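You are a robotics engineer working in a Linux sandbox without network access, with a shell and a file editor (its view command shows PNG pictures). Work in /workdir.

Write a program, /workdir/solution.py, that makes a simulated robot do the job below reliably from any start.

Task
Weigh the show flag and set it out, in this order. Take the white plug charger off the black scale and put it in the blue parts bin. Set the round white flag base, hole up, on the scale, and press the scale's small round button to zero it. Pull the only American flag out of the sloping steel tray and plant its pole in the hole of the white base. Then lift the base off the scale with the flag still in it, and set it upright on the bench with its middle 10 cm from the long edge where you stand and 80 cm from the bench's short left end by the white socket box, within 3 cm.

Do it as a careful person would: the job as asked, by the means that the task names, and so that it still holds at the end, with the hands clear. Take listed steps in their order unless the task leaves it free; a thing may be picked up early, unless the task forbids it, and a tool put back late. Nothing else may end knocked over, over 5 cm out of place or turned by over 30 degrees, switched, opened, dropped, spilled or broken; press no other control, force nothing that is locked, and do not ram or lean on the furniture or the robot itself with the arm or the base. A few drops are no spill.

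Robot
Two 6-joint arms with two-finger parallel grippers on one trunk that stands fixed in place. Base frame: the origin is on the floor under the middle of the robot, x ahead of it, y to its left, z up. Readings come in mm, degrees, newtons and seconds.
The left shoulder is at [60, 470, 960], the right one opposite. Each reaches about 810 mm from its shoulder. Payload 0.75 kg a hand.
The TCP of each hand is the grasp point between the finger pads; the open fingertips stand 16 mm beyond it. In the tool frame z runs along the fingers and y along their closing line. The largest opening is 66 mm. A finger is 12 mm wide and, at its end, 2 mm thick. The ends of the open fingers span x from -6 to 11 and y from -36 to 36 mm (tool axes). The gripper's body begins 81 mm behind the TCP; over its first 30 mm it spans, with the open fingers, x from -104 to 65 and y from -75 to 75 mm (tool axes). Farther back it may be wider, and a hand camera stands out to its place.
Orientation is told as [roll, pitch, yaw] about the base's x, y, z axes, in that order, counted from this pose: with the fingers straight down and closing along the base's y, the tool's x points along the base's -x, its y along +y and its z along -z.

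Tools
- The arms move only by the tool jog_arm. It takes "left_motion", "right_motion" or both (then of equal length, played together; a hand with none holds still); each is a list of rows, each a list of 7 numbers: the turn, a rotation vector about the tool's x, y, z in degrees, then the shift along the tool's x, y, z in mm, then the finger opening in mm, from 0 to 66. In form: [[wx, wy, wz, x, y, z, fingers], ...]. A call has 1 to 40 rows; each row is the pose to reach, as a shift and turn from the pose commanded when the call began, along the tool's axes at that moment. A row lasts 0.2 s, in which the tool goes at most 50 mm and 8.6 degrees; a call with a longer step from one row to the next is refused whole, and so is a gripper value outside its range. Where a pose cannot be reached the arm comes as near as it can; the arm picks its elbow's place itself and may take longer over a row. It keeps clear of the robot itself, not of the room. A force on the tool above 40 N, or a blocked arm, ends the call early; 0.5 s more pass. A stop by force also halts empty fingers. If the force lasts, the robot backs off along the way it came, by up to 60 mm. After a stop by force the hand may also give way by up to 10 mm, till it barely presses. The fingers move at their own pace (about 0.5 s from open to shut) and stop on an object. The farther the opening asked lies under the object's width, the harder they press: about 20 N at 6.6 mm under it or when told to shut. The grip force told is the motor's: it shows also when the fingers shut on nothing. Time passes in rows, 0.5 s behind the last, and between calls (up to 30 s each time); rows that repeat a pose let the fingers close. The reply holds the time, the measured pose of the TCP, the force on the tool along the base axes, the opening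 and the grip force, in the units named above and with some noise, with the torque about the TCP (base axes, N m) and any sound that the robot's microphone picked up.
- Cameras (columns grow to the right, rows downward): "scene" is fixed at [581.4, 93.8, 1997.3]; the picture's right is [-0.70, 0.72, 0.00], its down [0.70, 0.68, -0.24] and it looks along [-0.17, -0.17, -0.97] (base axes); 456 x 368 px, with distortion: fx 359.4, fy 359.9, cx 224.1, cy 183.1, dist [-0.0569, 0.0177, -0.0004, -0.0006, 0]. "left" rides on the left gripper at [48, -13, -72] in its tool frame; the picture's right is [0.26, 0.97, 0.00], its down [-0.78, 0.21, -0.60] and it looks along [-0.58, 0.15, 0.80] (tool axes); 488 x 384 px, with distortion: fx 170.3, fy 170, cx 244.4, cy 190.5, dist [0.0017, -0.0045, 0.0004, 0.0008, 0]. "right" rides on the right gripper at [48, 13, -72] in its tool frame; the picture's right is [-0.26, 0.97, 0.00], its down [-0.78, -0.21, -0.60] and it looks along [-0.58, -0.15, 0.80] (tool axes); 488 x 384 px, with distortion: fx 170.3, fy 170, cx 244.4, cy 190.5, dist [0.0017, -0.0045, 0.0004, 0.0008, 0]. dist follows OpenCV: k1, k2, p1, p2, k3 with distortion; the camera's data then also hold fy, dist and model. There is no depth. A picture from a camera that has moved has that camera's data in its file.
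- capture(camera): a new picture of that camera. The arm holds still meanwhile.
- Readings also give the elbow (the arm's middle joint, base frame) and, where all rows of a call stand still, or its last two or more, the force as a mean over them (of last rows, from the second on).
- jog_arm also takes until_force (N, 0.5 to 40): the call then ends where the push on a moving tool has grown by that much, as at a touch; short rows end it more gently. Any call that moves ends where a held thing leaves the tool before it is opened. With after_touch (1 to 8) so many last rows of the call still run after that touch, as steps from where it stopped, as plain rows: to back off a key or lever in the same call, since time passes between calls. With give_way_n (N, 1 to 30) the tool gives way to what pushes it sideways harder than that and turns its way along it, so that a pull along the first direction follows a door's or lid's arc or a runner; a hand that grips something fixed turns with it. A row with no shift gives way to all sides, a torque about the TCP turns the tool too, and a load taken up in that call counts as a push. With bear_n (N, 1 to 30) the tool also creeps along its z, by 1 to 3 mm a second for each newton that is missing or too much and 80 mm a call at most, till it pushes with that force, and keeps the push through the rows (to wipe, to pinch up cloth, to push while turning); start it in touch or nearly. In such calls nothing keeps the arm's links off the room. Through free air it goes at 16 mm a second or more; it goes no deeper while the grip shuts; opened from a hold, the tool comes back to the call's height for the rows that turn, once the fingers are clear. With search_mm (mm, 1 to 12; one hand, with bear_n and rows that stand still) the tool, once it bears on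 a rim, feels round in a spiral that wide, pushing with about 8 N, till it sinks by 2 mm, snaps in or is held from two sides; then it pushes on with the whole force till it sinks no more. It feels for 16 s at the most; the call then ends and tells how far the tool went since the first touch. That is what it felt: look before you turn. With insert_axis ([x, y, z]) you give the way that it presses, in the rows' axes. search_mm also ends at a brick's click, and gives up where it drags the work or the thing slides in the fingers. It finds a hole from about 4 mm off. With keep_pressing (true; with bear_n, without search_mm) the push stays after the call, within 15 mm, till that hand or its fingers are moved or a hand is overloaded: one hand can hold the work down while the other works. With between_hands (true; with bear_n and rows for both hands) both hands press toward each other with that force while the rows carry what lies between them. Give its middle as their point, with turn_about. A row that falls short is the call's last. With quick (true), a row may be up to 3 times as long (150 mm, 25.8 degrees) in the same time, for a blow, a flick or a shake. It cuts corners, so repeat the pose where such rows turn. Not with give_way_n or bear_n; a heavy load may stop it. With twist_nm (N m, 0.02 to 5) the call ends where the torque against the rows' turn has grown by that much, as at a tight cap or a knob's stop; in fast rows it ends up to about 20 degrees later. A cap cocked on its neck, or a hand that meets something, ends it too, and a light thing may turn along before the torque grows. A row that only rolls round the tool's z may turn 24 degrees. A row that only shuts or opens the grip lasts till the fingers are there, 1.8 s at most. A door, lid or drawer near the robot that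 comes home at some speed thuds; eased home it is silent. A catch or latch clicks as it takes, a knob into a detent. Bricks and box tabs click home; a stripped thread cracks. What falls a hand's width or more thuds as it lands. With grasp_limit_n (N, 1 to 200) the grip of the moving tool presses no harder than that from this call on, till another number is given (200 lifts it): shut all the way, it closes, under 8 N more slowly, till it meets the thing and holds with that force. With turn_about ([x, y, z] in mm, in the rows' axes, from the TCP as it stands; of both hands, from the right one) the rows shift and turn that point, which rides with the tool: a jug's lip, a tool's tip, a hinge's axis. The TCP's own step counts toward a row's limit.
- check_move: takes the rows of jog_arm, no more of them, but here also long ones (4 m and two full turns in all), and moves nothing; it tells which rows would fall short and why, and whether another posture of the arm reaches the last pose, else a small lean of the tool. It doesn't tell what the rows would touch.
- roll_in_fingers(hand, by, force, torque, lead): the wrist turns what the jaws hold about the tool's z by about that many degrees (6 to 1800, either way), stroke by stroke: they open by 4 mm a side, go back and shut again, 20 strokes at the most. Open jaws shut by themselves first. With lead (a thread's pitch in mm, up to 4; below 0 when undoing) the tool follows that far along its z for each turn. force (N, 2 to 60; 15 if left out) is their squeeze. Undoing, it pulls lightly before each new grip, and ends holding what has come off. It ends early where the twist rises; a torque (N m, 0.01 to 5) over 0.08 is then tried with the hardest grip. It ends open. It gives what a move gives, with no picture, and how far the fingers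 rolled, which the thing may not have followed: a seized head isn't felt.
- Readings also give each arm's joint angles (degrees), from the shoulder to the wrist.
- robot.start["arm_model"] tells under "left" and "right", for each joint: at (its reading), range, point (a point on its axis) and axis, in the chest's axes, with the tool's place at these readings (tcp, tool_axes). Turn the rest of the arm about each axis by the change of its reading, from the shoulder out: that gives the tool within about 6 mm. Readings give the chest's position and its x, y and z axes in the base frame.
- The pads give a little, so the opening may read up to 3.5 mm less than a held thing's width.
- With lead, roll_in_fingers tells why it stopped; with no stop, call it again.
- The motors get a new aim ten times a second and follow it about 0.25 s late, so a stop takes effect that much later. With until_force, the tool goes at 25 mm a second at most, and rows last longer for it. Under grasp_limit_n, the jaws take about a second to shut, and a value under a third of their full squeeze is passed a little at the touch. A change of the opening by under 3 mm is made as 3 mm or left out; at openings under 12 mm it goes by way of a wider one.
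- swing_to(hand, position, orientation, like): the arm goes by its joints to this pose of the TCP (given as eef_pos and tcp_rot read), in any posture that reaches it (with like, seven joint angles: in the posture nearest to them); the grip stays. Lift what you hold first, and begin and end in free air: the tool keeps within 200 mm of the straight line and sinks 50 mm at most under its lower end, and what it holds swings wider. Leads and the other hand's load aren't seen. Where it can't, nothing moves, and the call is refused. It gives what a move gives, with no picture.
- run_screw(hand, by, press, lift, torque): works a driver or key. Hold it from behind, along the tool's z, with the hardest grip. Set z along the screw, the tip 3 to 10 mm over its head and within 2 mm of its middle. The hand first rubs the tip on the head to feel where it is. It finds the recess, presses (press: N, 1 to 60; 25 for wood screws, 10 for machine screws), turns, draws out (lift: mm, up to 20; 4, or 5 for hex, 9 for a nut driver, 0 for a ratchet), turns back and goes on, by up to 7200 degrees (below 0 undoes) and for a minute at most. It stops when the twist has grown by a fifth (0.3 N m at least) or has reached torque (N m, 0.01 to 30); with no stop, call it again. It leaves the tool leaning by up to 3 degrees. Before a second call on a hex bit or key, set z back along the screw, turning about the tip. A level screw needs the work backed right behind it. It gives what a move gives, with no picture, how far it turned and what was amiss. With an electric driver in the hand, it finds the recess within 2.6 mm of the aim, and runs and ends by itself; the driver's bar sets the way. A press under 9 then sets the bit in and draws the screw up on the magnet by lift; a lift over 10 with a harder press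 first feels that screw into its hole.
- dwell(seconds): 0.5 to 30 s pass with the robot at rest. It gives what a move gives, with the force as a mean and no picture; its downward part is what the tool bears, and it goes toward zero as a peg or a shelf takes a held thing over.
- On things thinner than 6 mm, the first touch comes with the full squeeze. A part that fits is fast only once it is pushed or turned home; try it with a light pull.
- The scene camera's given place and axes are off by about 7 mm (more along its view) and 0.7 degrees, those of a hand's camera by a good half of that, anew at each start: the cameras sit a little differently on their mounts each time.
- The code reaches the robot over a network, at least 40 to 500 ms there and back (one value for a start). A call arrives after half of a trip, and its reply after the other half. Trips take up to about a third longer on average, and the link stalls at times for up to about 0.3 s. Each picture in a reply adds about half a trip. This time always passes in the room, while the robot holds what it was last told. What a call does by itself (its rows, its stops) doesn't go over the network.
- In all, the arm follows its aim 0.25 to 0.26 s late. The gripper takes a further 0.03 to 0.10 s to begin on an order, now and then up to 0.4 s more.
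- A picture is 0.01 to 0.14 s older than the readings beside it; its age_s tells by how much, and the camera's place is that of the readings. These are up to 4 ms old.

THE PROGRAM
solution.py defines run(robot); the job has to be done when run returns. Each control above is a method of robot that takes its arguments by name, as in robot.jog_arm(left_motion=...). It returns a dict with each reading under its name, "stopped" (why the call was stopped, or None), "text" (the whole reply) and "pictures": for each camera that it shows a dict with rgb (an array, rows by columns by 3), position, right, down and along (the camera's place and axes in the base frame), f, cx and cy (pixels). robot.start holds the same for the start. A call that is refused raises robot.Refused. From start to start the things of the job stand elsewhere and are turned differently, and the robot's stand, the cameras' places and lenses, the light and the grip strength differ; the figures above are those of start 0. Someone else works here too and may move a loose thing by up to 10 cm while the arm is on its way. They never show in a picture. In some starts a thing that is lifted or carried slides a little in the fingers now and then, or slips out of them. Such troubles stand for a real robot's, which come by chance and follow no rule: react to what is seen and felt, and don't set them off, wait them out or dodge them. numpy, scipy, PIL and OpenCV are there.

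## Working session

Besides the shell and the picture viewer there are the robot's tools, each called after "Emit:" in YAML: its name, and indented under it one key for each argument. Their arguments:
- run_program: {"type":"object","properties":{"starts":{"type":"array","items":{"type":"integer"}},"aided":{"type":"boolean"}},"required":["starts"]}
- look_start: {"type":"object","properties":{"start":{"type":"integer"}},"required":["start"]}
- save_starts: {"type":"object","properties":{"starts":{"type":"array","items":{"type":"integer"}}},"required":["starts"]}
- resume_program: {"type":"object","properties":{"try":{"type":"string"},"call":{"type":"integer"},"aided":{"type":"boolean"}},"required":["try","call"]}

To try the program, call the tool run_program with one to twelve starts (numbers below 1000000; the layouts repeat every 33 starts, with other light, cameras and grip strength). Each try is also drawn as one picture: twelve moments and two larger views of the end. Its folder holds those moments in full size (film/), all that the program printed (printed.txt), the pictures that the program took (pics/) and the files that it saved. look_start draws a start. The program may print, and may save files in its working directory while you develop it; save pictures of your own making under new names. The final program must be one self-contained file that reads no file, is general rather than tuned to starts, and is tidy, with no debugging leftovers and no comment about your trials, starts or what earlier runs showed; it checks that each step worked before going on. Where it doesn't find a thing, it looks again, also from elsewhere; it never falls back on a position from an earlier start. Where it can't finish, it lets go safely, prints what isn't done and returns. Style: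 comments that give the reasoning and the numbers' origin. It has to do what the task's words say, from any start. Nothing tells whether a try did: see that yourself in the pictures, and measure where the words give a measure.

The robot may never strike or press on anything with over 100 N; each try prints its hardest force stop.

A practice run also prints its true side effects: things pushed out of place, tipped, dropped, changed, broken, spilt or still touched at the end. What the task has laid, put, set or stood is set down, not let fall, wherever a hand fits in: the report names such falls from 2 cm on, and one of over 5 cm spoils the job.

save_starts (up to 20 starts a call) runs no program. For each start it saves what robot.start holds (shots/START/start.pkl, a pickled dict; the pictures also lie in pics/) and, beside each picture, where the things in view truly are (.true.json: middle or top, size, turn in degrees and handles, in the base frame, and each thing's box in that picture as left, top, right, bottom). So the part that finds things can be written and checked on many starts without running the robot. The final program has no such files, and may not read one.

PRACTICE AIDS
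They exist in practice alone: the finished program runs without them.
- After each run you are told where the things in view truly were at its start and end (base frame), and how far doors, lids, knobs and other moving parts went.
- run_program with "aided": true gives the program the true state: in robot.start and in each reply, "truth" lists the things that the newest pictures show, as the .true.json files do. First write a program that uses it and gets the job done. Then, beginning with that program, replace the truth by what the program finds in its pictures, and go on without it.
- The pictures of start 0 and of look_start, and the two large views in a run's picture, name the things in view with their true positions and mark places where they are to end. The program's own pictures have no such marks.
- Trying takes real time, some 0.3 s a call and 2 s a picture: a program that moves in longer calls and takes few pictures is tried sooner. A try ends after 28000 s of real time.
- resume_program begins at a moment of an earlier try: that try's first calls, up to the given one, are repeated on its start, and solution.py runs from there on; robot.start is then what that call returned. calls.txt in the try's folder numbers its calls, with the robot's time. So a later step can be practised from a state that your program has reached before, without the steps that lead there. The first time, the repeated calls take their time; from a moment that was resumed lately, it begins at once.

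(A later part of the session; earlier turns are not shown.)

```bash
cd /workdir && cat src/20_world.py src/30_view.py
```

```text
# ---------------------------------------------------------------------------------------------
# Shapes: the robot as balls, the room as boxes. Sizes were measured in the hand cameras' pictures.
# ---------------------------------------------------------------------------------------------

BENCH_TOP = 790.0
BENCH_SIZE = np.array([750.0, 1370.0])      # between the outer sides of its white edging
GOAL = np.array([100.0, -800.0, 0.0])       # the task's measures, from the bench's near left corner
TRAY = shift([204, -1100, 184]) @ turn("x", 13)     # from that corner: the socket in the tray's face

# A thing's own axes start in the middle of its underside, with z up.
SCALE_HEIGHT = 18.0
PAN, BUTTON, DISPLAY = np.array([[18, 0, 18.0], [-86.5, -56, 21], [-86, 0, 18]])
BASE_RADIUS, HUB_HEIGHT, HOLE_DEPTH = 36.0, 32.0, 25.0
CHARGER_SIZE = np.array([45.0, 36.0, 24.0])         # its body; the prongs add 17 along x
BIN_SIZE = np.array([150.0, 100.0, 65.0])
# The flag's axes start at the pole's foot, with z along the pole and the cloth toward x.
POLE_LENGTH, POLE_WIDTH, SOCKET_DEPTH, CLOTH_START = 278.0, 4.5, 28.0, 148.0

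# Each ball is x, y, z and radius in tool axes. A finger's y counts outward from its pad.
FINGER_BALLS = np.array([
    [-1, 1, 12, 4], [5, 1, 12, 4], [-1, 2, 0, 5], [7, 2, 0, 5], [-3, 4, -14, 6], [11, 4, -14, 6],
    [-4, 5, -28, 7], [15, 5, -28, 7], [-5, 7, -43, 8], [19, 7, -43, 8], [-6, 8, -58, 10],
    [24, 8, -58, 10], [5, 10, -72, 16.0]])
HAND_BALLS = np.array([
    [-8, -52, -102, 26], [-8, -18, -104, 28], [-8, 18, -104, 28], [-8, 52, -102, 26],     # rails
    [-4, 0, -138, 32], [0, 0, -170, 32], [30, 0, -96, 18],                                # wrist
    [-50, 0, -124, 22], [-84, -9, -110, 25], [-84, 9, -110, 25.0]])                       # top block
CAMERA_BALL = {"left": [53, -13, -80, 15], "right": [53, 13, -80, 15]}
# Along the forearm from the wrist, and along the upper arm from the elbow: share of the way, radius.
FOREARM_BALLS = np.array([[0, 36], [.11, 34], [.22, 34], [.33, 34], [.45, 28], [.56, 28], [.67, 28],
                          [.8, 42], [1, 52]])
UPPER_ARM_BALLS = np.array([[.2, 45], [.4, 45], [.6, 45], [.8, 50], [1, 55]])
NO_BALLS = np.zeros((0, 4))


def ball_row(first, last, radius, count):
    return np.c_[np.linspace(first, last, count), np.full(count, float(radius))]


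def moved_balls(pose, balls):
    centres = apply(pose, balls[:, :3])
    return np.concatenate([centres, np.broadcast_to(balls[:, 3:], centres.shape[:-1] + (1,))], -1)


def arm_balls(side, joints, gap, load=NO_BALLS):
    """The balls of an arm, and of what it holds (load, in tool axes), at these joint angles."""
    elbow, wrist, tool = links(side, joints)
    finger = FINGER_BALLS + [0, gap / 2, 0, 0]
    parts = [moved_balls(tool, np.vstack([finger, finger * [1, -1, 1, 1], HAND_BALLS,
                                          CAMERA_BALL[side], load]))]
    for first, last, balls in ((wrist, elbow, FOREARM_BALLS), (elbow, SHOULDER[side], UPPER_ARM_BALLS)):
        centres = first[..., None, :] + balls[:, :1] * (last - first)[..., None, :]
        parts.append(np.concatenate([centres, np.broadcast_to(balls[:, 1:], centres.shape[:-1] + (1,))], -1))
    return np.concatenate(parts, -2)


def box(pose, x, y, z, rounding=0.0):
    """A box that spans the ranges x, y and z of a pose's axes, with rounded edges."""
    low, high = np.array([x, y, z], float).T
    return inverse(pose @ shift((low + high) / 2)), np.maximum((high - low) / 2 - rounding, 0), rounding


def furniture_boxes(bench):
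    """The bench with the tray bolted to it, and the space taken by what stands about on it."""
    tray = bench @ TRAY
    tip = tray @ shift([-146, 151, 0])
    slab = (-50, 4)                             # 45 thick, and some room for error in its place
    return [
        box(bench, (0, 750), (-1370, 0), (-300, 0)),
        box(bench, (-25, 310), (-1600, -1020), (0, 110)),               # the tray's legs
        box(tray, (-237, 86), (-420, 60), slab, 5),                     # its face
        box(tip @ turn("z", -17), (0, 222), (-90, 5), slab, 5),         # its pointed upper end
        box(tip @ turn("z", 25.5), (-100, 0), (-70, 5), slab, 5),
        box(tray, (-237, -150), (40, 112), slab, 5),
        box(tray, (78, 88), (-420, 36), (0, 22)),                       # its far lip
        box(tray, (-36, 12), (-300, -88), (0, 72)),                     # the pins stuck in it
        box(bench, (395, 750), (-1370, 0), (0, 45)),                    # the back row of things
        box(bench, (405, 465), (-720, -630), (0, 105)),                 # ... with a block of needles
        box(bench, (-20, 520), (-175, 100), (0, 290)),                  # bottle, socket box, other flag
        box(bench, (-5, 155), (-350, -190), (-80, 55), 40),             # bowl
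        box(bench, (240, 490), (-405, -175), (-80, 70), 40),            # turntable
        box(np.eye(4), (-300, 170), (-700, 700), (600, 835)),           # the robot's own base plate
    ]


def thing_boxes(name, pose):
    if name == "scale":
        return [box(pose, (-108, 108), (-84, 84), (0, SCALE_HEIGHT))]
    if name == "charger":
        return [box(pose, (-40, 40), (-18, 18), (0, 24))]
    if name == "base":
        return [box(pose, (-34, 34), (-34, 34), (0, 6)), box(pose, (-12, 12), (-12, 12), (0, HUB_HEIGHT))]
    if name == "bin":
        return [box(pose, (-75, 75), (-50, -46), (0, 65)), box(pose, (-75, 75), (46, 50), (0, 65)),
                box(pose, (-75, -70), (-50, 50), (0, 65)), box(pose, (70, 75), (-50, 50), (0, 65)),
                box(pose, (-70, 70), (-46, 46), (0, 14))]               # the floor with loose parts
    if name == "pole":
        return [box(pose, (-3, 3), (-3, 3), (0, POLE_LENGTH), 3)]
    return [box(pose, (0, 50), (-12, 12), (CLOTH_START - 10, 255), 10),  # the cloth droops outward
            box(pose, (40, 112), (-45, 45), (108, 205), 25)]


THING_BALLS = {
    "charger": np.vstack([ball_row([-27, y, 12], [27, y, 12], 13, 5) for y in (-6, 6)]),
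    "base": np.array([[30 * np.cos(a), 30 * np.sin(a), 5, 6] for a in np.arange(10) * np.pi / 5]),
    "pole": ball_row([0, 0, 4], [0, 0, POLE_LENGTH], 4, 18),
    "cloth": np.array([[30, 0, 165, 22], [25, 0, 220, 22], [70, 0, 145, 28], [70, 0, 190, 25],
                       [95, 28, 122, 20], [95, -28, 150, 20.0]]),
}


class Space:
    """The obstacles that one arm has to keep clear of, with its finger gap and what it holds."""

    def __init__(self, side, gap, boxes, balls=NO_BALLS, load=NO_BALLS):
        self.side, self.gap, self.balls, self.load = side, gap, balls, load
        self.frames, self.halves, self.roundings = (np.array(part) for part in zip(*boxes))

    def distances(self, joints):
        """For each row of joint angles, the distance to each obstacle; -inf if out of range."""
        rows = np.reshape(joints, (-1, 6))
        result = np.full((len(rows), len(self.frames) + 1), -np.inf)
        usable = np.flatnonzero(in_range(rows))
        for first in range(0, len(usable), 100):
            part = usable[first:first + 100]
            own = arm_balls(self.side, rows[part], self.gap, self.load).reshape(-1, 4)
            outside = np.maximum(np.abs(apply(self.frames, own[:, :3])) - self.halves[:, None], 0)
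            to_boxes = np.sqrt(np.einsum("bnk,bnk->bn", outside, outside)) - self.roundings[:, None]
            to_balls = (cdist(own[:, :3], self.balls[:, :3]) - self.balls[:, 3]).min(1, initial=1e3)
            apart = np.vstack([to_boxes, to_balls]) - own[:, 3]
            result[part] = apart.reshape(len(apart), len(part), -1).min(2).T
        return result.reshape(np.shape(joints)[:-1] + result.shape[1:])

    def clearance(self, joints):
        return self.distances(joints).min(-1)

    def strain(self, poses, least=1.0):
        """How awkward each tool pose is: about 1 for each near obstacle or nearly straight joint.

        It is infinite out of reach, and with less than the least clearance.
        """
        joints = joints_for(self.side, poses)
        apart = self.distances(joints)
        free = apart.min(-1) >= least
        q = np.moveaxis(joints, -1, 0)
        posture = (np.exp((JOINT_LOW[2] - q[2]) / 12) + np.exp((JOINT_LOW[4] - q[4]) / 10)
                   + (q[3] / 170) ** 4 + (q[5] / 170) ** 4)
        return np.where(free, np.exp(-np.maximum(apart, 0) / 10).sum(-1) + posture, np.inf)

    def line_strain(self, poses, away, least=1.0):
        """The worst strain on the straight ways from the poses to where a shift puts them."""
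        strain = self.strain(poses, least)
        away = np.broadcast_to(away, poses.shape[:-2] + (3,))
        for share in (0.15, 0.4, 0.7, 1.0):
            free = np.isfinite(strain)
            strain[free] = np.maximum(strain[free], self.strain(shift(share * away[free]) @ poses[free], least))
        return strain


# ---------------------------------------------------------------------------------------------
# Finding a way
# ---------------------------------------------------------------------------------------------

def find_path(first, last, low, high, lever, clearance, margin, rounds=600):
    """Corners of a free way between two states, by two random trees that grow together; or None.

    lever turns each coordinate into mm of travel. The margin tapers off toward an end that itself
    lies nearer than that to an obstacle.
    """
    rng = np.random.default_rng(0)
    ends = np.array([first, last], float)
    slack = np.minimum(clearance(ends), margin) - 0.5
    if not np.isfinite(slack).all():
        return None

    def distance(a, b):
        return np.linalg.norm((a - b) * lever, axis=-1)

    def reach(a, b):
        """How far one gets from a toward b, and whether that is all the way."""
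        states = np.linspace(a, b, int(distance(a, b) / 10) + 2)
        needed = np.minimum(margin, (slack + 0.1 * distance(states[:, None], ends)).min(1))
        blocked = np.flatnonzero(clearance(states) < needed)
        return (states[max(blocked[0] - 2, 0)], False) if len(blocked) else (b, True)

    def grow(tree, target, limit):
        nearest = int(np.argmin(distance(np.array([node for node, _ in tree]), target)))
        node = tree[nearest][0]
        share = min(1.0, limit / max(distance(node, target), 1e-9))
        state, arrived = reach(node, node + share * (target - node))
        if arrived or distance(state, node) > 5:
            tree.append((state, nearest))
        return arrived

    def branch(tree):
        states, index = [], len(tree) - 1
        while index is not None:
            state, index = tree[index]
            states.append(state)
        return states

    if reach(*ends)[1]:
        return ends
    trees = [(ends[0], None)], [(ends[1], None)]
    for count in range(rounds):
        mine, theirs = trees[count % 2], trees[1 - count % 2]
        spread = (60 + 2 * count) / lever       # search near the straight way first
        between = ends[0] + rng.uniform() * (ends[1] - ends[0])
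        size = len(mine)
        grow(mine, np.clip(between + spread * rng.normal(size=len(lever)), low, high), 200)
        if len(mine) > size and grow(theirs, mine[-1][0], np.inf):
            path = branch(trees[0])[::-1] + branch(trees[1])[1:]
            corners, at = [path[0]], 0
            while at < len(path) - 1:           # cut every corner that can be cut
                at = next(k for k in range(len(path) - 1, at, -1) if k == at + 1 or reach(path[at], path[k])[1])
                corners.append(path[at])
            return np.array(corners)
    return None


def joint_path(space, first, last, margin):
    """A free way between two postures as a list of legs (rows of joint angles), or None."""
    corners = find_path(first, last, JOINT_LOW, JOINT_HIGH, JOINT_LEVER, space.clearance, margin)
    if corners is None:
        return None
    return [np.linspace(a, b, 30) for a, b in zip(corners, corners[1:])]


def upright_path(space, first, last, margin, ceiling):
    """The like between two tool poses, with no turn but about the vertical, and below a ceiling."""
    heading = first.copy()
    heading[:3, 3] = 0
    swing = turn_of(last @ inverse(first))[2]

    def joints(states):
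        return joints_for(space.side, shift(states[..., :3]) @ turn("z", states[..., 3]) @ heading)

    low, high = np.array([200, -900, BENCH_TOP, -120]), np.array([850, 900, ceiling, 120])
    corners = find_path(np.r_[pos(first), 0], np.r_[pos(last), swing], low, high, np.array([1, 1, 1, 4.0]),
                        lambda states: space.clearance(joints(states)), margin)
    if corners is None:
        return None
    return [joints(np.linspace(a, b, 60)) for a, b in zip(corners, corners[1:])]


# ---------------------------------------------------------------------------------------------
# Pictures
# ---------------------------------------------------------------------------------------------

def read_joints(reply, side):
    """The six joint angles as the motors tell them; the reading has a dummy in third place."""
    return np.delete(np.array(reply[side + "_joint angles"], float), 2) * SENSE[side]


def read_pose(reply, side):
    """The tool's pose as the motors tell it."""
    pose = shift(reply[side + "_eef_pos"])
    pose[:3, :3] = Rotation.from_euler("xyz", reply[side + "_tcp_rot"], degrees=True).as_matrix()
    return pose @ aim(0, 0)


class View:
    """One picture with its camera's data, and which of its pixels the robot itself hides."""

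    def __init__(self, camera, picture, reply):
        self.camera = camera
        self.rgb = np.asarray(picture["rgb"], np.uint8)
        self.log_rgb = np.log(self.rgb.astype(np.float32) + 8)     # in which the light's level cancels
        self.focal = np.array([picture["f"], picture.get("fy", picture["f"])], float)
        self.centre = np.array([picture["cx"], picture["cy"]], float)
        self.distortion = np.array(picture.get("dist", np.zeros(5)), float)
        self.told_pose = shift(picture["position"])
        self.told_pose[:3, :3] = Rotation.from_matrix(
            np.array([picture["right"], picture["down"], picture["along"]], float).T).as_matrix()
        self.pose = self.told_pose
        self.joints = read_joints(reply, camera) if camera in SIDES else None
        self.free_depth = np.full(self.rgb.shape[:2], np.inf, np.float32)
        for side in SIDES:
            if side == camera:
                self._hide_fingers(read_pose(reply, side), reply[side + "_finger_gap"])
            else:
                self._hide_balls(arm_balls(side, read_joints(reply, side), reply[side + "_finger_gap"]))

    def _hide_balls(self, balls):
        pixels, depths = self.project(balls[:, :3])
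        for k in np.argsort(-depths):
            if depths[k] > 2 * balls[k, 3] and np.isfinite(pixels[k]).all():
                radius = self.focal[0] * (balls[k, 3] + 6) / depths[k]
                cv2.circle(self.free_depth, pixels[k].astype(int).tolist(), int(radius) + 1, float(depths[k]), -1)

    def _hide_fingers(self, tool, gap):
        # Each row: z, the span in x and the thickness of a finger, with 3 mm for the camera's error.
        sections = ((19, (-8, 12), 5), (-52, (-16, 34), 20))
        for sense in (-1, 1):
            corners = [[x, sense * (gap / 2 + y), z] for z, xs, thick in sections for x in xs for y in (-2, thick)]
            seen = apply(inverse(self.pose) @ tool, corners)
            outline = self.centre + self.focal * seen[:, :2] / np.maximum(seen[:, 2:], 1)
            cv2.fillConvexPoly(self.free_depth, cv2.convexHull(outline.astype(np.int32)), 0.0)

    def project(self, points):
        """Pixels and depths of points; NaN pixels for what is behind or far beside the camera."""
        seen = (np.asarray(points, float) - pos(self.pose)) @ self.pose[:3, :3]
        depth = seen[..., 2]
        x, y = (seen[..., k] / np.maximum(depth, 1e-3) for k in (0, 1))
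        r2 = np.where((depth > 5) & (x * x + y * y < 4), x * x + y * y, np.nan)
        k1, k2, p1, p2, k3 = self.distortion
        radial = 1 + r2 * (k1 + r2 * (k2 + r2 * k3))
        bent = np.stack([x * radial + 2 * p1 * x * y + p2 * (r2 + 2 * x * x),
                         y * radial + p1 * (r2 + 2 * y * y) + 2 * p2 * x * y], -1)
        return self.centre + self.focal * bent, depth

    def sample(self, image, pixels, outside=np.nan):
        """The image's values at pixels (a two-dimensional array of them)."""
        places = np.nan_to_num(pixels, nan=-9).astype(np.float32)
        return cv2.remap(image, places, None, cv2.INTER_LINEAR, borderValue=(outside,) * 4)

    def sees(self, points):
        """Which points lie in the picture and are not hidden by the robot."""
        pixels, depth = self.project(points)
        column, row = np.moveaxis(np.nan_to_num(pixels, nan=-9).round().astype(int), -1, 0)
        height, width = self.free_depth.shape
        inside = (column > 1) & (column < width - 2) & (row > 1) & (row < height - 2)
        return inside & (depth < self.free_depth[row * inside, column * inside])

    def look_up(self, points):
        """The log colours at a two-dimensional array of points; NaN where they are not seen."""
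        colours = self.sample(self.log_rgb, self.project(points)[0])
        colours[~self.sees(points)] = np.nan
        return colours

    def bearings(self, points):
        """Unit vectors toward points, in the camera's own axes."""
        return unit((points - pos(self.pose)) @ self.pose[:3, :3])


def level_grid(x, y, z, step):
    """The points of a level rectangle; looked up in a view they give a picture as from above."""
    xs, ys = np.meshgrid(np.arange(x[0], x[1], step), np.arange(y[0], y[1], step), indexing="ij")
    return np.stack([xs, ys, np.full_like(xs, z)], -1)


def lightness(log_rgb):
    return log_rgb.mean(-1)


def blueness(log_rgb):
    return log_rgb[..., 2] - log_rgb[..., 0]


def find_bench(views, play):
    """The pose of the bench's near left corner, or None; play is how far the views may be off.

    Its sides show as a step from the brown top to white edging and, but for the near side where
    the frame may show, on to blue floor. The bench stands square to the robot.
    """
    step = 2.5
    grid = level_grid((150, 1350), (-1300, 1150), BENCH_TOP, step)
    colours = np.array([view.look_up(grid) for view in views])
    light, blue = lightness(colours), blueness(colours)
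    sides = []
    for axis, inward in ((1, 1), (1, -1), (2, -1), (2, 1)):         # near, far, left, right
        def inside(image, distance):
            return np.roll(image, -inward * round(distance / step), axis)
        edging = np.minimum(inside(light, 2.5) - inside(light, 10), inside(light, 2.5) - inside(light, -5) + 0.3)
        floor = inside(blue, -5) - inside(blue, 10)
        brown = np.abs(inside(blue, 10) - inside(blue, 30)) + np.abs(inside(light, 10) - inside(light, 30)) < 0.25
        line = np.nan_to_num(np.clip(edging / 0.4, 0, 1) + np.clip(floor / 0.5 - 0.2, 0, 1)) * brown
        sides.append(np.cumsum(line.max(0), 2 - axis) * step)
    deep, long = np.round(BENCH_SIZE / step).astype(int)
    i, j = np.meshgrid(np.arange(grid.shape[0] - deep), np.arange(long, grid.shape[1]), indexing="ij")
    near = sides[0][i, j] - sides[0][i, j - long * 2 // 3]          # the tray hides the rest
    far = sides[1][i + deep, j] - sides[1][i + deep, j - long]
    left = sides[2][i + deep, j] - sides[2][i, j]
    right = sides[3][i + deep, j - long] - sides[3][i + deep * 2 // 5, j - long]
    # The near and left sides set the corner; their opposites need to fit only within the play.
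    size = 2 * round(play / step) + 1
    far, right = (0.6 * maximum_filter(side, size) + 0.1 * side for side in (far, right))
    best = np.unravel_index(np.argmax(near + far + left + right), i.shape)
    if min(near[best] + far[best], left[best] + right[best]) < 100:
        return None
    return shift(grid[i[best], j[best]])
```

```bash
cd /workdir && cat src/40_calib.py src/50_arm.py src/70_cell.py
```

```text
# ---------------------------------------------------------------------------------------------
# Calibration: the motors' zeros are off by up to a few degrees, and the cameras sit a little askew
# ---------------------------------------------------------------------------------------------

class Calibration:
    """The errors of the joints' zeros and of the cameras' mounts, found from overlapping pictures."""

    # Per arm: six joints, then its camera's turn and shift. Last the scene camera's turn and shift.
    # The spreads follow the robot's description.
    SPREAD = np.r_[np.tile([0.5, 0.5, 0.5, 3, 3, 3, 0.35, 0.35, 0.35, 3, 3, 4], 2), [0.7] * 3, 7, 7, 15]

    def __init__(self):
        self.errors = np.zeros(len(self.SPREAD))

    def joint_errors(self, side, errors=None):
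        return (self.errors if errors is None else errors)[12 * SIDES.index(side):][:6]

    def camera_poses(self, views, errors=None):
        errors = self.errors if errors is None else errors
        poses = np.array([view.told_pose for view in views])
        for camera, start in (("left", 6), ("right", 18), ("scene", 24)):
            own = [k for k, view in enumerate(views) if view.camera == camera]
            if own and camera in SIDES:
                joints = np.array([views[k].joints for k in own])
                true = tool_at(camera, joints + self.joint_errors(camera, errors))
                poses[own] = true @ inverse(tool_at(camera, joints)) @ poses[own]
            poses[own] = poses[own] @ shift(errors[start + 3:start + 6]) @ swivel(errors[start:start + 3])
        return poses

    def place(self, views):
        for view, pose in zip(views, self.camera_poses(views)):
            view.pose = pose

    def solve(self, views, bench):
        """Fits the errors to the views; tells how far, in mm, the views then still disagree."""
        x, y = pos(bench)[:2]
        area = (x - 40, x + 620), (y - 1180, y - 150)
        pairs = self._match_corners(views, area)
        if len(pairs) < 60:
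            return np.inf
        for scale in (10, 3, 1):
            self._fit(views, lambda poses: self._ray_misses(poses, pairs), scale)
        misses = np.abs(self._ray_misses(self.camera_poses(views), pairs))
        good = pairs[misses < 3]
        for search in (6, 3):
            marks = self._match_grain(views, area, search)
            self._fit(views, lambda poses: np.r_[0.5 * self._ray_misses(poses, good),
                                                 self._mark_misses(poses, marks)], 1)
        return np.median(np.abs(self._ray_misses(self.camera_poses(views), pairs)))

    def _fit(self, views, misses, scale):
        def residuals(errors):
            miss = misses(self.camera_poses(views, errors)) / scale
            return np.r_[np.sign(miss) * np.sqrt(np.log1p(miss * miss)), errors / self.SPREAD]  # Cauchy's loss

        self.errors = least_squares(residuals, self.errors, x_scale=self.SPREAD, max_nfev=25).x
        self.place(views)

    @staticmethod
    def _match_corners(views, area):
        """SIFT features that two views share: rows of both views' numbers and both bearings.

        Seen as from above, all views have one scale and heading, which makes matching easy.
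        """
        step = 1.5
        grid = level_grid(*area, BENCH_TOP + 15, step)
        sift, found = cv2.SIFT_create(contrastThreshold=0.02), []
        for view in views:
            grey = view.sample(cv2.cvtColor(view.rgb, cv2.COLOR_RGB2GRAY), view.project(grid)[0], 0)
            keys, codes = sift.detectAndCompute(grey, cv2.erode(np.uint8(view.sees(grid)), np.ones((9, 9))))
            points = np.array([grid[0, 0] + [key.pt[1] * step, key.pt[0] * step, 0] for key in keys])
            found.append((points, np.array([key.angle for key in keys]), codes))
        pairs = []
        for a, b in itertools.combinations(range(len(views)), 2):
            (points_a, angles_a, codes_a), (points_b, angles_b, codes_b) = found[a], found[b]
            if min(len(points_a), len(points_b)) < 3:
                continue
            for best, second in cv2.BFMatcher().knnMatch(codes_a, codes_b, k=2):
                i, j = best.queryIdx, best.trainIdx
                if (best.distance < 0.7 * second.distance and abs(wrap(angles_a[i] - angles_b[j])) < 25
                        and np.linalg.norm(points_a[i] - points_b[j]) < 90):
                    pairs.append([a, b, *views[a].bearings(points_a[i]), *views[b].bearings(points_b[j])])
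        return np.array(pairs)

    @staticmethod
    def _ray_misses(poses, pairs):
        """By how much the two rays to each shared feature miss each other."""
        a, b = poses[pairs[:, 0].astype(int)], poses[pairs[:, 1].astype(int)]
        across = np.cross(np.einsum("nij,nj->ni", a[:, :3, :3], pairs[:, 2:5]),
                          np.einsum("nij,nj->ni", b[:, :3, :3], pairs[:, 5:8]))
        return ((pos(b) - pos(a)) * across).sum(1) / np.maximum(np.linalg.norm(across, axis=1), 0.15)

    @staticmethod
    def _match_grain(views, area, search):
        """Patches of the bench top's faint mottle in several views: patch number, view, bearing.

        They are known to lie at the bench's height, which the features on other things are not.
        """
        step, half = 1.5, 14
        grid = level_grid(*area, BENCH_TOP, step)
        grains, bare, sharpness = [], [], []
        for view in views:
            colours = view.look_up(grid)
            blur = np.linalg.norm(grid - pos(view.pose), axis=-1) ** 2 / (pos(view.pose)[2] - BENCH_TOP)
            plain = bare_bench(colours) & (blur < 750)
            weight = cv2.erode(np.uint8(plain), np.ones((5, 5))).astype(np.float32)
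            light = np.nan_to_num(lightness(colours)) * weight
            fine, coarse = (cv2.GaussianBlur(light, (0, 0), s) / (cv2.GaussianBlur(weight, (0, 0), s) + 1e-4)
                            for s in (1.3, 7))
            grains.append((fine - coarse) * weight)
            bare.append(cv2.blur(weight, (2 * half + 5,) * 2) > 0.97)
            sharpness.append(-blur)
        marks, edge = [], half + search + 1
        places = itertools.product(range(edge, grid.shape[0] - edge, 18), range(edge, grid.shape[1] - edge, 18))
        for number, (i, j) in enumerate(places):
            seen = [k for k in range(len(views)) if bare[k][i, j]]
            if len(seen) < 2:
                continue
            model = grains[max(seen, key=lambda k: sharpness[k][i, j])][i - half:i + half + 1, j - half:j + half + 1]
            for k in seen:
                fit = cv2.matchTemplate(grains[k][i - edge:i + edge + 1, j - edge:j + edge + 1], model,
                                        cv2.TM_CCOEFF_NORMED)
                a, b = np.unravel_index(fit.argmax(), fit.shape)
                if fit[a, b] > 0.6 and min(a, b) > 0 and max(a, b) < len(fit) - 1:
                    offset = np.array([summit(fit[:, b], a), summit(fit[a], b), search + 1]) - search - 1
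                    marks.append([number, k, *views[k].bearings(grid[i, j] + step * offset)])
        return np.reshape(marks, (-1, 5))

    @staticmethod
    def _mark_misses(poses, marks):
        """How far each view puts a patch from where the views put it on average."""
        cameras, numbers = poses[marks[:, 1].astype(int)], marks[:, 0].astype(int)
        rays = np.einsum("nij,nj->ni", cameras[:, :3, :3], marks[:, 2:])
        spots = pos(cameras) + rays * (BENCH_TOP - pos(cameras)[:, 2:]) / rays[:, 2:]
        counts = np.bincount(numbers)[numbers]
        return np.concatenate([spots[:, k] - np.bincount(numbers, spots[:, k])[numbers] / counts for k in (0, 1)])


def summit(values, index):
    """Where the parabola through a peak of sampled values and its two neighbours has its top."""
    before, top, after = values[index - 1:index + 2]
    return index + 0.5 * (before - after) / min(before - 2 * top + after, -1e-9)


def bare_bench(colours):
    """Which cells of a picture from above show nothing but the bench's top, its commonest colour."""
    light, blue = (cv2.GaussianBlur(image, (0, 0), 1.2) for image in (lightness(colours), blueness(colours)))
    slope = np.hypot(*np.gradient(light))
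    smooth = slope < 0.02
    if not smooth.any():
        return smooth
    brown = smooth & (blue < np.percentile(blue[smooth], 40) + 0.1)
    return smooth & (np.abs(light - np.median(light[brown])) < 0.45) & (np.abs(blue - np.median(blue[brown])) < 0.08)


# ---------------------------------------------------------------------------------------------
# Driving one arm
# ---------------------------------------------------------------------------------------------

WIDE = 66.0                                     # the fingers' largest opening
FAST, GENTLE, SLOW = 40.0, 22.0, 7.0            # top speeds in mm per row; jog_arm allows 50


class Interrupted(Exception):
    """The robot ended a move early: it met something, or what it held has left the fingers."""


class Arm:
    """Moves an arm along planned joint angles in spite of its sag and friction.

    All poses and angles that pass in and out are true ones; only the rows sent are the motors'.
    """

    def __init__(self, side, link):
        self.side, self.link = side, link
        self.gap = link.reply[side + "_finger_gap"]         # as last ordered
        self.command = read_pose(link.reply, side)          # rows count from here
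        self.command_known = False
        self.lag_trim = np.zeros((2, 6))

    @property
    def errors(self):
        return self.link.calibration.joint_errors(self.side)

    @property
    def told_joints(self):
        """From the told pose, which is finer than the told angles, unless that is ambiguous."""
        rough = read_joints(self.link.reply, self.side)
        fine = joints_for(self.side, read_pose(self.link.reply, self.side))
        return fine if np.abs(fine - rough).max() < 4 else rough

    @property
    def joints(self):
        return self.told_joints + self.errors

    @property
    def pose(self):
        return tool_at(self.side, self.joints)

    @property
    def width(self):
        return self.link.reply[self.side + "_finger_gap"]

    def lag_band(self, joints):
        """How far each joint rests from its command after turning forward, and after turning back.

        Measured by stepping each joint to and fro. The shoulder's figure grows with the arm's
        overhang; lag_trim holds what the moves of this run add to the figures.
        """
        elbow, wrist, _ = links(self.side, joints)
        overhang = sum(np.linalg.norm((point - SHOULDER[self.side])[:2]) for point in (elbow, wrist)) / 2
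        band = np.array([[-0.17, 0.4, 0.15, -0.2, -0.2, -0.3],
                         [0.17, 0.83 + 0.0041 * overhang, 0.95, 0.2, 0.4, 0.3]]) + self.lag_trim
        return band[0], np.maximum(band[1], band[0])

    def sync(self):
        """Orders the pose that the arm is in, as an absolute one, so that its command is known."""
        joints = self.told_joints
        joints = joints - np.mean(self.lag_band(joints), 0)
        self.command = tool_at(self.side, joints)
        angles = Rotation.from_matrix((self.command @ aim(0, 0))[:3, :3]).as_euler("xyz", degrees=True)
        self.link.call("swing_to", hand=self.side, position=pos(self.command).tolist(), orientation=angles.tolist(),
                       like=np.insert(joints * SENSE[self.side], 2, 0).tolist())
        self.command_known = True

    def send(self, commands, **options):
        """Plays commanded poses as rows, with more rows put in where a step would be too long."""
        poses = [self.command]
        for pose in commands:
            step = inverse(poses[-1]) @ pose
            count = int(max(np.linalg.norm(pos(step)) / 48, np.linalg.norm(turn_of(step)) / 8.2)) + 1
            poses.extend(blend(poses[-1], pose, np.arange(1, count + 1) / count))
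        for first in range(1, len(poses), 40):
            steps = inverse(self.command) @ np.array(poses[first:first + 40])
            rows = np.c_[turn_of(steps), pos(steps), np.full(len(steps), self.gap)]
            reply = self.link.call("jog_arm", **{self.side + "_motion": rows.tolist()}, **options)
            self.command = self.command @ steps[-1]
            if reply["stopped"]:
                joints = self.told_joints
                self.command = tool_at(self.side, joints - np.mean(self.lag_band(joints), 0))
                self.command_known = False
                raise Interrupted(f"{self.side} arm: {reply['stopped']}")

    def follow(self, leg, speed, learn=False, **options):
        """Goes from where the arm is along a leg of joint angles, easing in and out."""
        leg = np.vstack([self.joints, leg[1:]]) - self.errors
        tools = tool_at(self.side, leg)
        steps = inverse(tools[:-1]) @ tools[1:]
        travel = np.max([np.linalg.norm(pos(steps), axis=1), 6 * np.linalg.norm(turn_of(steps), axis=1),
                         4 * np.abs(np.diff(leg, axis=0)).max(1)], 0)
        along = np.r_[0, np.cumsum(travel + 1e-6)]
        count = int(max(1.6 * along[-1] / speed, np.sqrt(along[-1] / 2))) + 1
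        marks = along[-1] * (1 - np.cos(np.pi * np.arange(count + 1) / count)) / 2
        wanted = np.array([np.interp(marks, along, angles) for angles in leg.T]).T
        # A joint that turns round stands still until its command has crossed the band of lag, so
        # the command crosses it within the first tenth of a degree.
        lag = np.nan_to_num(leg[0] - joints_for(self.side, self.command))
        commands = []
        for before, joints in zip(wanted, wanted[1:]):
            low, high = self.lag_band(joints)
            change = joints - before
            lag = np.where(change > 0, np.maximum(lag - 20 * change, np.minimum(low, lag + 20 * change)),
                           np.minimum(lag - 20 * change, np.maximum(high, lag + 20 * change)))
            commands.append(joints - lag)
        self.send(tool_at(self.side, np.array(commands)), **options)
        if learn:
            at_edge = np.abs(np.array([low, high]) - lag) < 0.02
            gain = np.array([0.5, 0.6, 0.6, 0.2, 0.4, 0.2])     # the roll joints read noisily
            self.lag_trim = np.clip(self.lag_trim + at_edge * gain * (self.told_joints - wanted[-1]), -1, 1)

    def glide(self, pose, speed=SLOW, learn=False, **options):
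        """Takes the tool straight to a pose."""
        leg = joints_for(self.side, blend(self.pose, pose, np.linspace(0, 1, 25)))
        if not np.isfinite(leg).all() or np.abs(np.diff(leg, axis=0)).max() > 25:
            raise Stuck(f"the {self.side} arm has no straight way to {pos(pose).round()}")
        self.follow(leg, speed, learn, **options)

    def settle(self, pose, within=1.5, speed=SLOW):
        """The same, and corrects what the readings then show to be missing."""
        for _ in range(4):
            self.glide(pose, speed, learn=True)
            if np.linalg.norm(pos(self.pose) - pos(pose)) < within:
                break

    def fingers(self, gap, **options):
        self.gap = float(np.clip(gap, 0, WIDE))
        self.send([self.command], **options)


class Link:
    """The calls to the robot, with its latest readings and the calibration that corrects them."""

    def __init__(self, robot):
        self.robot, self.reply, self.calibration = robot, robot.start, Calibration()

    def call(self, name, **arguments):
        self.reply = getattr(self.robot, name)(**arguments)
        return self.reply

    def view(self, camera):
        view = View(camera, self.robot.capture(camera=camera)["pictures"][camera], self.reply)
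        self.calibration.place([view])
        return view


# ---------------------------------------------------------------------------------------------
# The robot in its room: safe moves and looks
# ---------------------------------------------------------------------------------------------

def combos(*axes):
    """All combinations of the values on these axes, as one flat array per axis."""
    return [values.ravel() for values in np.meshgrid(*axes, indexing="ij")]


def pointing(target, azimuth, tilt, distance, roll=0.0):
    """Tool poses that point at a target, which the hand's camera then sees just clear of the fingers."""
    distance = np.asarray(distance, float)
    return shift(target) @ aim(azimuth, tilt, roll) @ shift(np.stack([0 * distance - 8, 0 * distance, -distance], -1))


class Cell:
    """Both arms, and what is known of the things around them."""

    def __init__(self, robot):
        self.link = Link(robot)
        self.arms = {side: Arm(side, self.link) for side in SIDES}
        self.bench = None
        self.things = {}            # name: pose, of what stands free
        self.held = {}              # side: {name: pose in tool axes}

    def space(self, side, without=(), gap=None, alone=False):
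        """The obstacles for an arm; alone leaves out the other arm, which can be moved away."""
        boxes = furniture_boxes(self.bench)
        for name, pose in self.things.items():
            if name not in without:
                boxes += thing_boxes(name, pose)
        if "scale" not in self.things:
            # Until the things are found, the tray's place is rough too, and the flag stands in it.
            boxes += [box(self.bench, (-40, 400), (-1000, -150), (0, 70)),
                      box(self.bench @ TRAY, (-125, 25), (-110, 25), (0, 260))]
        other = self.arms[OTHER[side]]
        balls = NO_BALLS if alone else arm_balls(other.side, other.joints, other.width, self.load(other.side))
        return Space(side, self.arms[side].width if gap is None else gap, boxes, balls, self.load(side))

    def load(self, side):
        return np.vstack([NO_BALLS] + [moved_balls(pose, THING_BALLS[name])
                                       for name, pose in self.held.get(side, {}).items()])

    def travel(self, side, pose, margin=22.0, speed=FAST):
        """Takes a hand to a pose by any free way."""
        arm = self.arms[side]
        if not arm.command_known:
            arm.sync()
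        goal = joints_for(side, pose)
        for room in (margin, 0.7 * margin, 0.4 * margin):
            legs = joint_path(self.space(side), np.clip(arm.joints, JOINT_LOW, JOINT_HIGH), goal, room)
            if legs:
                for leg in legs:
                    arm.follow(leg, speed if room == margin else GENTLE)
                return
        raise Stuck(f"the {side} arm finds no free way to {pos(pose).round()}")

    def survey_poses(self, side, count, rng):
        """Poses that look at the bench's front strip, with the wrist bent in many different ways."""
        tries = 4000
        spots = apply(self.bench, rng.uniform([60, -860, 0], [380, -400, 0], (tries, 3)))
        distance = rng.uniform(130, 380, tries)
        poses = pointing(spots, bearing(spots - SHOULDER[side]) + rng.uniform(-70, 70, tries),
                         rng.uniform(-15, 50, tries), distance, rng.uniform(-150, 150, tries))
        joints = joints_for(side, poses)
        free = (self.space(side, alone=True).clearance(joints) > 55) & (joints[:, 4] > 25) & (joints[:, 2] > 30)
        free &= (np.abs(joints) < [80, 70, 145, 110, 115, 150]).all(1) & (joints[:, 1] > -35)
        if free.sum() < count:
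            raise Stuck(f"the {side} hand has too few places to look from")
        poses, joints, worth = poses[free], joints[free], distance[free] ** -0.7
        spread = joints / [25, 30, 50, 45, 30, 70]
        chosen = [int(np.argmax(worth))]
        while len(chosen) < count:
            chosen.append(int(np.argmax(cdist(spread, spread[chosen]).min(1) * worth)))
        tour, here = [], self.arms[side].joints
        while chosen:
            chosen.sort(key=lambda k: -np.linalg.norm((joints[k] - here) * JOINT_LEVER))
            tour.append(chosen.pop())
            here = joints[tour[-1]]
        return poses[tour]

    def park(self, side):
        """Folds an arm up above its shoulder, turned a little outward, away from the other's work."""
        outward = 1 if side == "left" else -1
        self.travel(side, tool_at(side, [10 * outward, -38, 95, 0, 100, 0]), margin=35)
```

```bash
cd /workdir && cat S.py common.py dev/log.py dev/t1.py dev/t2.py feas.py
```

```text
"""dev: load the source parts into one namespace"""
import glob
for _f in sorted(glob.glob('/workdir/src/[0-9]*.py')):
    exec(compile(open(_f).read(),_f,'exec'))
import common as C, pickle, time
from sheet import sheet
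np.set_printoptions(precision=2,suppress=True,linewidth=200)
def true_things(T):
    """poses of the things from a truth dict name->entry"""
    o={}
    if 'demo bench' in T:
        b=T['demo bench']['top']; o['bench']=shift([b[0]-375,b[1]+685,790.])
    if 'kitchen scale pan' in T:
        t=T['kitchen scale pan']; o['scale']=shift([*t['top'][:2],790])@turn('z',t['yaw']+90)@shift([-18,0,0])
    if 'plug charger' in T:
        t=T['plug charger']; o['charger']=shift(np.array(t['centre'])-[0,0,12])@turn('z',t['yaw'])@shift([-8.5,0,0])
    if 'flag desk stand' in T:
        t=T['flag desk stand']; o['base']=shift(np.array(t['centre'])-[0,0,16])
    if 'parts bin' in T:
        t=T['parts bin']; o['bin']=shift([*t['centre'][:2],790])@turn('z',t['yaw']+90)
    return o
def layout(s):
    o=true_things(C.truth(s)); o['flag']=o['bench']@TRAY@shift([0,0,-SOCKET_DEPTH])@turn('z',-155); return o
import pickle, json, cv2, numpy as np
from sheet import sheet
def load(s): return pickle.load(open(f'/workdir/shots/{s}/start.pkl','rb'))
def truth(s):
    T={}
    for c in ['scene','left','right']:
        for t in json.load(open(f'/workdir/shots/{s}/pics/000_{c}.true.json'))['things']:
            if t['name']=='flag cloth' and t['centre'][2]<1000: continue
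            T.setdefault(t['name'],t)
    return T
def corner(s):
    b=truth(s)['demo bench']['top']; return np.array([b[0]-370,b[1]+680,790.])
def KD(p): return np.array([[p['f'],0,p['cx']],[0,p['fy'],p['cy']],[0,0,1.]]),np.array(p['dist'],float)
def Rc(p):
    R=np.array([p['right'],p['down'],p['along']],float); u,_,v=np.linalg.svd(R); return u@v
def proj(p,X):
    K,D=KD(p); Xc=(np.asarray(X,float).reshape(-1,3)-p['position'])@Rc(p).T
    return cv2.projectPoints(Xc,np.zeros(3),np.zeros(3),K,D)[0].reshape(-1,2)
def ray(p,uv):
    K,D=KD(p); n=cv2.undistortPoints(np.asarray(uv,float).reshape(-1,1,2),K,D).reshape(-1,2)
    d=np.c_[n,np.ones(len(n))]@Rc(p); return d/np.linalg.norm(d,axis=1)[:,None]
def crop(im,c,r,k,grid=0,interp=cv2.INTER_CUBIC):
    x0,y0=int(c[0])-r,int(c[1])-r
    M=np.array([[k,0,-x0*k+(k-1)/2],[0,k,-y0*k+(k-1)/2]],float)
    o=cv2.warpAffine(im,M,(2*r*k,2*r*k),flags=interp)
    if grid:
        for x in range((x0//grid+1)*grid,x0+2*r,grid):
            X=int((x-x0)*k+(k-1)/2); cv2.line(o,(X,0),(X,8),(0,255,0),1); cv2.putText(o,str(x),(X+2,30),0,0.4,(0,255,0),1)
        for y in range((y0//grid+1)*grid,y0+2*r,grid):
            Y=int((y-y0)*k+(k-1)/2); cv2.line(o,(0,Y),(8,Y),(0,255,0),1); cv2.putText(o,str(y),(10,Y+4),0,0.4,(0,255,0),1)
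    return o
import glob
def runlog(n):
    d=glob.glob(f'/workdir/runs/{n:03d}_*')[0]
    return pickle.load(open(d+'/log.pkl','rb'))
def ortho(p,x0,x1,y0,y1,res,z=790.,img=None):
    xs=np.arange(x0,x1,res); ys=np.arange(y0,y1,res)
    X,Y=np.meshgrid(xs,ys,indexing='ij')
    P=np.stack([X,Y,np.full_like(X,z,dtype=float)],-1)
    C=(P-p['position'])@Rc(p).T
    ok=C[...,2]>10; zz=np.where(ok,C[...,2],1)
    x=C[...,0]/zz;y=C[...,1]/zz; r2=x*x+y*y; k1,k2,p1,p2,k3=p['dist']
    ok&=r2<4
    f=1+k1*r2+k2*r2*r2
    u=(x*f+2*p1*x*y+p2*(r2+2*x*x))*p['f']+p['cx']; v=(y*f+p1*(r2+2*y*y)+2*p2*x*y)*p['fy']+p['cy']
    u[~ok]=-10
    return cv2.remap(p['rgb'] if img is None else img,u.astype(np.float32),v.astype(np.float32),cv2.INTER_CUBIC)
def plot(series,out,w=620,h=300,cols=3,titles=None):
    ims=[]
    for k,ss in enumerate(series):
        im=np.full((h,w,3),255,np.uint8); A=np.concatenate([np.asarray(s,float) for s in ss]); lo,hi=A.min(),A.max(); hi+=1e-6
        for s,c in zip(ss,[(255,0,0),(0,0,255),(0,160,0),(0,0,0)]):
            s=np.asarray(s,float); P=np.c_[np.linspace(45,w-5,len(s)),h-10-(s-lo)/(hi-lo)*(h-30)].astype(np.int32)
            cv2.polylines(im,[P],False,c,1,cv2.LINE_AA)
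            for q in P: cv2.circle(im,tuple(map(int,q)),1,c,-1)
        for v in np.linspace(lo,hi,6): cv2.putText(im,'%.2f'%v,(0,int(h-8-(v-lo)/(hi-lo)*(h-30))),0,0.38,(0,0,0),1)
        if titles: cv2.putText(im,str(titles[k]),(w//2,14),0,0.5,(0,0,0),1)
        ims.append(im)
    sheet(ims,cols,out)
def rlog(n,s): return pickle.load(open(f'/workdir/runs/{n:03d}_start{s}/log.pkl','rb'))
import pickle as _pk, traceback as _tb, time as _tm
class _Logger:
    def __init__(s, robot):
        s._r = robot; s.start = robot.start; s.Refused = robot.Refused; s.log = [('start', None, robot.start)]; s.marks=[]
    def __getattr__(s, name):
        def f(**k):
            r = getattr(s._r, name)(**k); s.log.append((name, k, r))
            if r.get('stopped'): print('   [%d] STOP' % (len(s.log)-1), r['stopped'])
            for line in r.get('text', '').split('\n'):
                if line.split(':')[0].replace('left', '').replace('right', '') not in ('t', '_eef_pos', '_tcp_rot', '_ft_force', '_wrist_torque', '_finger_gap', '_gripper_force', '_joint angles', '_elbow', 'chest position', 'chest axes', " joints allow a turn about the tool's z of", '') and name != 'capture':
                    print('   [%d] %s' % (len(s.log)-1, line[:260]))
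            return r
        return f
_run = run
def run(robot):
    np.set_printoptions(precision=2, suppress=True, linewidth=200)
    p = _Logger(robot); t0=_tm.process_time()
    try: _run(p)
    except Exception: _tb.print_exc(file=__import__('sys').stdout)
    finally:
        print('calls', len(p.log)-1, 'pics', sum(n=='capture' for n,_,_ in p.log), 'cpu %.0f' % (_tm.process_time()-t0))
        _pk.dump(p.log, open('log.pkl', 'wb'))
def run(robot):
    c = Cell(robot)
    scene = View('scene', robot.start['pictures']['scene'], robot.start)
    c.bench = find_bench([scene], 25)
    print(pos(c.bench))
    rng = np.random.default_rng(0)
    c.park('left')
    for side in ('right', 'left'):
        views = []
        for k in range(2):
            for pose in c.survey_poses(side, 10, rng):
                c.travel(side, pose, 50)
                print(side, (c.arms[side].joints - joints_for(side, pose)).round(1), joints_for(side, pose).round())
                views.append(c.link.view(side))
        if side == 'left':
            for x in (300, 550):
                az,tilt,d = combos(np.arange(-90,91,15),[0,15,30,45],[250,320,400,480])
                P = pointing(apply(c.bench, [[x,0,0]])[0], az, tilt, d)
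                s = c.space(side).strain(P, 55) + d/200
                c.travel(side, P[s.argmin()], 50); c.link.view(side)
        c.park(side)
    c.link.view('scene')
def run(robot):
    c = Cell(robot)
    scene = View('scene', robot.start['pictures']['scene'], robot.start)
    c.bench = find_bench([scene], 25)
    a = c.arms['left']
    def F(): return np.linalg.norm(c.link.reply['left_ft_force']).round()
    def tr(name, f):
        try: f(); print(name, 'F', F(), a.joints[1:5].round(1))
        except Interrupted as e: print(name, 'STOPPED', F(), a.joints[1:5].round(1), str(e)[10:100])
    for q5, q4 in ((25, 0), (30, 60), (70, 0)):
        for q3 in (45, 36, 29, 23):
            q = np.array([-30, 66 - q3 / 2 - (8 if q5 > 50 else 0) - 6, q3, q4, q5, -q4]); T = tool_at('left', q)
            q = np.minimum(q, JOINT_HIGH-1); T = tool_at('left', q)
            rad = unit((pos(T) - SHOULDER['left']) * [1, 1, 0])
            print('---', q, pos(T))
            tr('travel', lambda: c.travel('left', shift(-40 * rad) @ T, 30))
            for sp in (SLOW, GENTLE):
                tr('out %d' % sp, lambda: a.glide(T, sp))
                tr('up', lambda: a.glide(shift(25 * UP - 4 * rad) @ T, sp))
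                tr('down', lambda: a.glide(T, sp))
                tr('in', lambda: a.glide(shift(-40 * rad) @ T, sp))
from S import *
import sys
def grid(*axes): return [a.ravel() for a in np.meshgrid(*axes,indexing='ij')]
def boxes(o,without=()):
    B=furniture_boxes(o['bench'])
    for n in ('scale','charger','bin','base'):
        if n in o and n not in without: B+=thing_boxes(n,o[n])
    for n in ('pole','cloth'):
        if n not in without: B+=thing_boxes(n,o['flag'])
    return B
def site(o,side,name,gap,poses,grips,lift,without):
    sp=Space(side,gap,boxes(o,without)); T=poses[:,None]@grips
    s=sp.line_strain(T,-50*T[...,:3,2]); ok=np.isfinite(s)
    s[ok]=np.maximum(s[ok],sp.line_strain(T[ok],lift*UP))
    return s
for s in range(33):
    t0=time.time(); o=layout(s); out=[]
    az,tilt,roll=grid([0,180],[0,12,24,35,45],[0,180]); G=shift([0,0,14])@aim(az,tilt,roll)@shift([0,0,-4])
    mis,al=grid([0,-10,10,-20,20,-30,30],[-6,0,6])
    src=o['charger']@shift(np.c_[al,0*al,0*al])@turn('z',mis)
    x,y,yaw,tip=grid([-25,-10,10,25],[0],np.arange(0,360,15),[-20,0,20])
    tg=o['bin']@shift(np.c_[x,y,12+abs(tip)*.4])@turn('z',yaw)@turn('y',tip)
    for side in SIDES:
        A=site(o,side,'charger',60,src,G,25,['charger'])+(mis[:,None]/15)**2+abs(al[:,None])/30; a=A.min(0); b=(site(o,side,'charger',44,tg,G,70,['charger'])+abs(tip)[:,None]/20).min(0)
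        k=np.argmin(a+b); out.append('%s chg %4.1f+%4.1f t%2d m%3d'%(side[0],a[k],b[k],tilt[k],mis[A[:,k].argmin()]) if np.isfinite(a+b).any() else '%s chg (%3.1f|%3.1f)         '%(side[0],a.min(),b.min()))
    del o['charger']
    tl=np.array([0,15,30,42,52,60]); G=shift([0,0,24])@aim(0*tl,tl)@shift([0,0,-8])
    Z=turn('z',np.arange(0,360,5)); pan=o['scale']@shift(PAN)
    for side in SIDES:
        a=site(o,side,'base',60,o['base']@Z,G,35,['base']).min(0); b=site(o,side,'base',50,pan@Z,G,30,['base']).min(0)
        k=np.argmin(a+b); out.append('%s base %4.1f+%4.1f t%2d'%(side[0],a[k],b[k],tl[k]) if np.isfinite(a+b).any() else '%s base (%3.1f|%3.1f)    '%(side[0],a.min(),b.min()))
    # last
    G=shift([0,0,24])@aim(np.zeros(1),np.array([58.]))@shift([0,0,-8]); goal=o['bench']@shift(GOAL)
    for side in SIDES:
        a=site(o,side,'base',60,pan@Z,G,25,['base','pole','cloth']).min(); b=site(o,side,'base',50,goal@Z,G,40,['base','pole','cloth']).min()
        out.append('%s end %4.1f %4.1f'%(side[0],a,b))
    # plant
    tl=np.array([58,66,74]); G=shift([0,0,72])@aim(0*tl,tl)
    for side in SIDES:
        r=[site(o,side,'base',30,pan@shift([d,d*(1 if side=='right' else -1),0])@Z,G,35,['base','pole','cloth']).min() for d in (0,-22)]
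        out.append('%s plant %4.1f %4.1f'%(side[0],*r))
    print('%2d'%s,'|'.join(out),'%.0fs'%(time.time()-t0))
```

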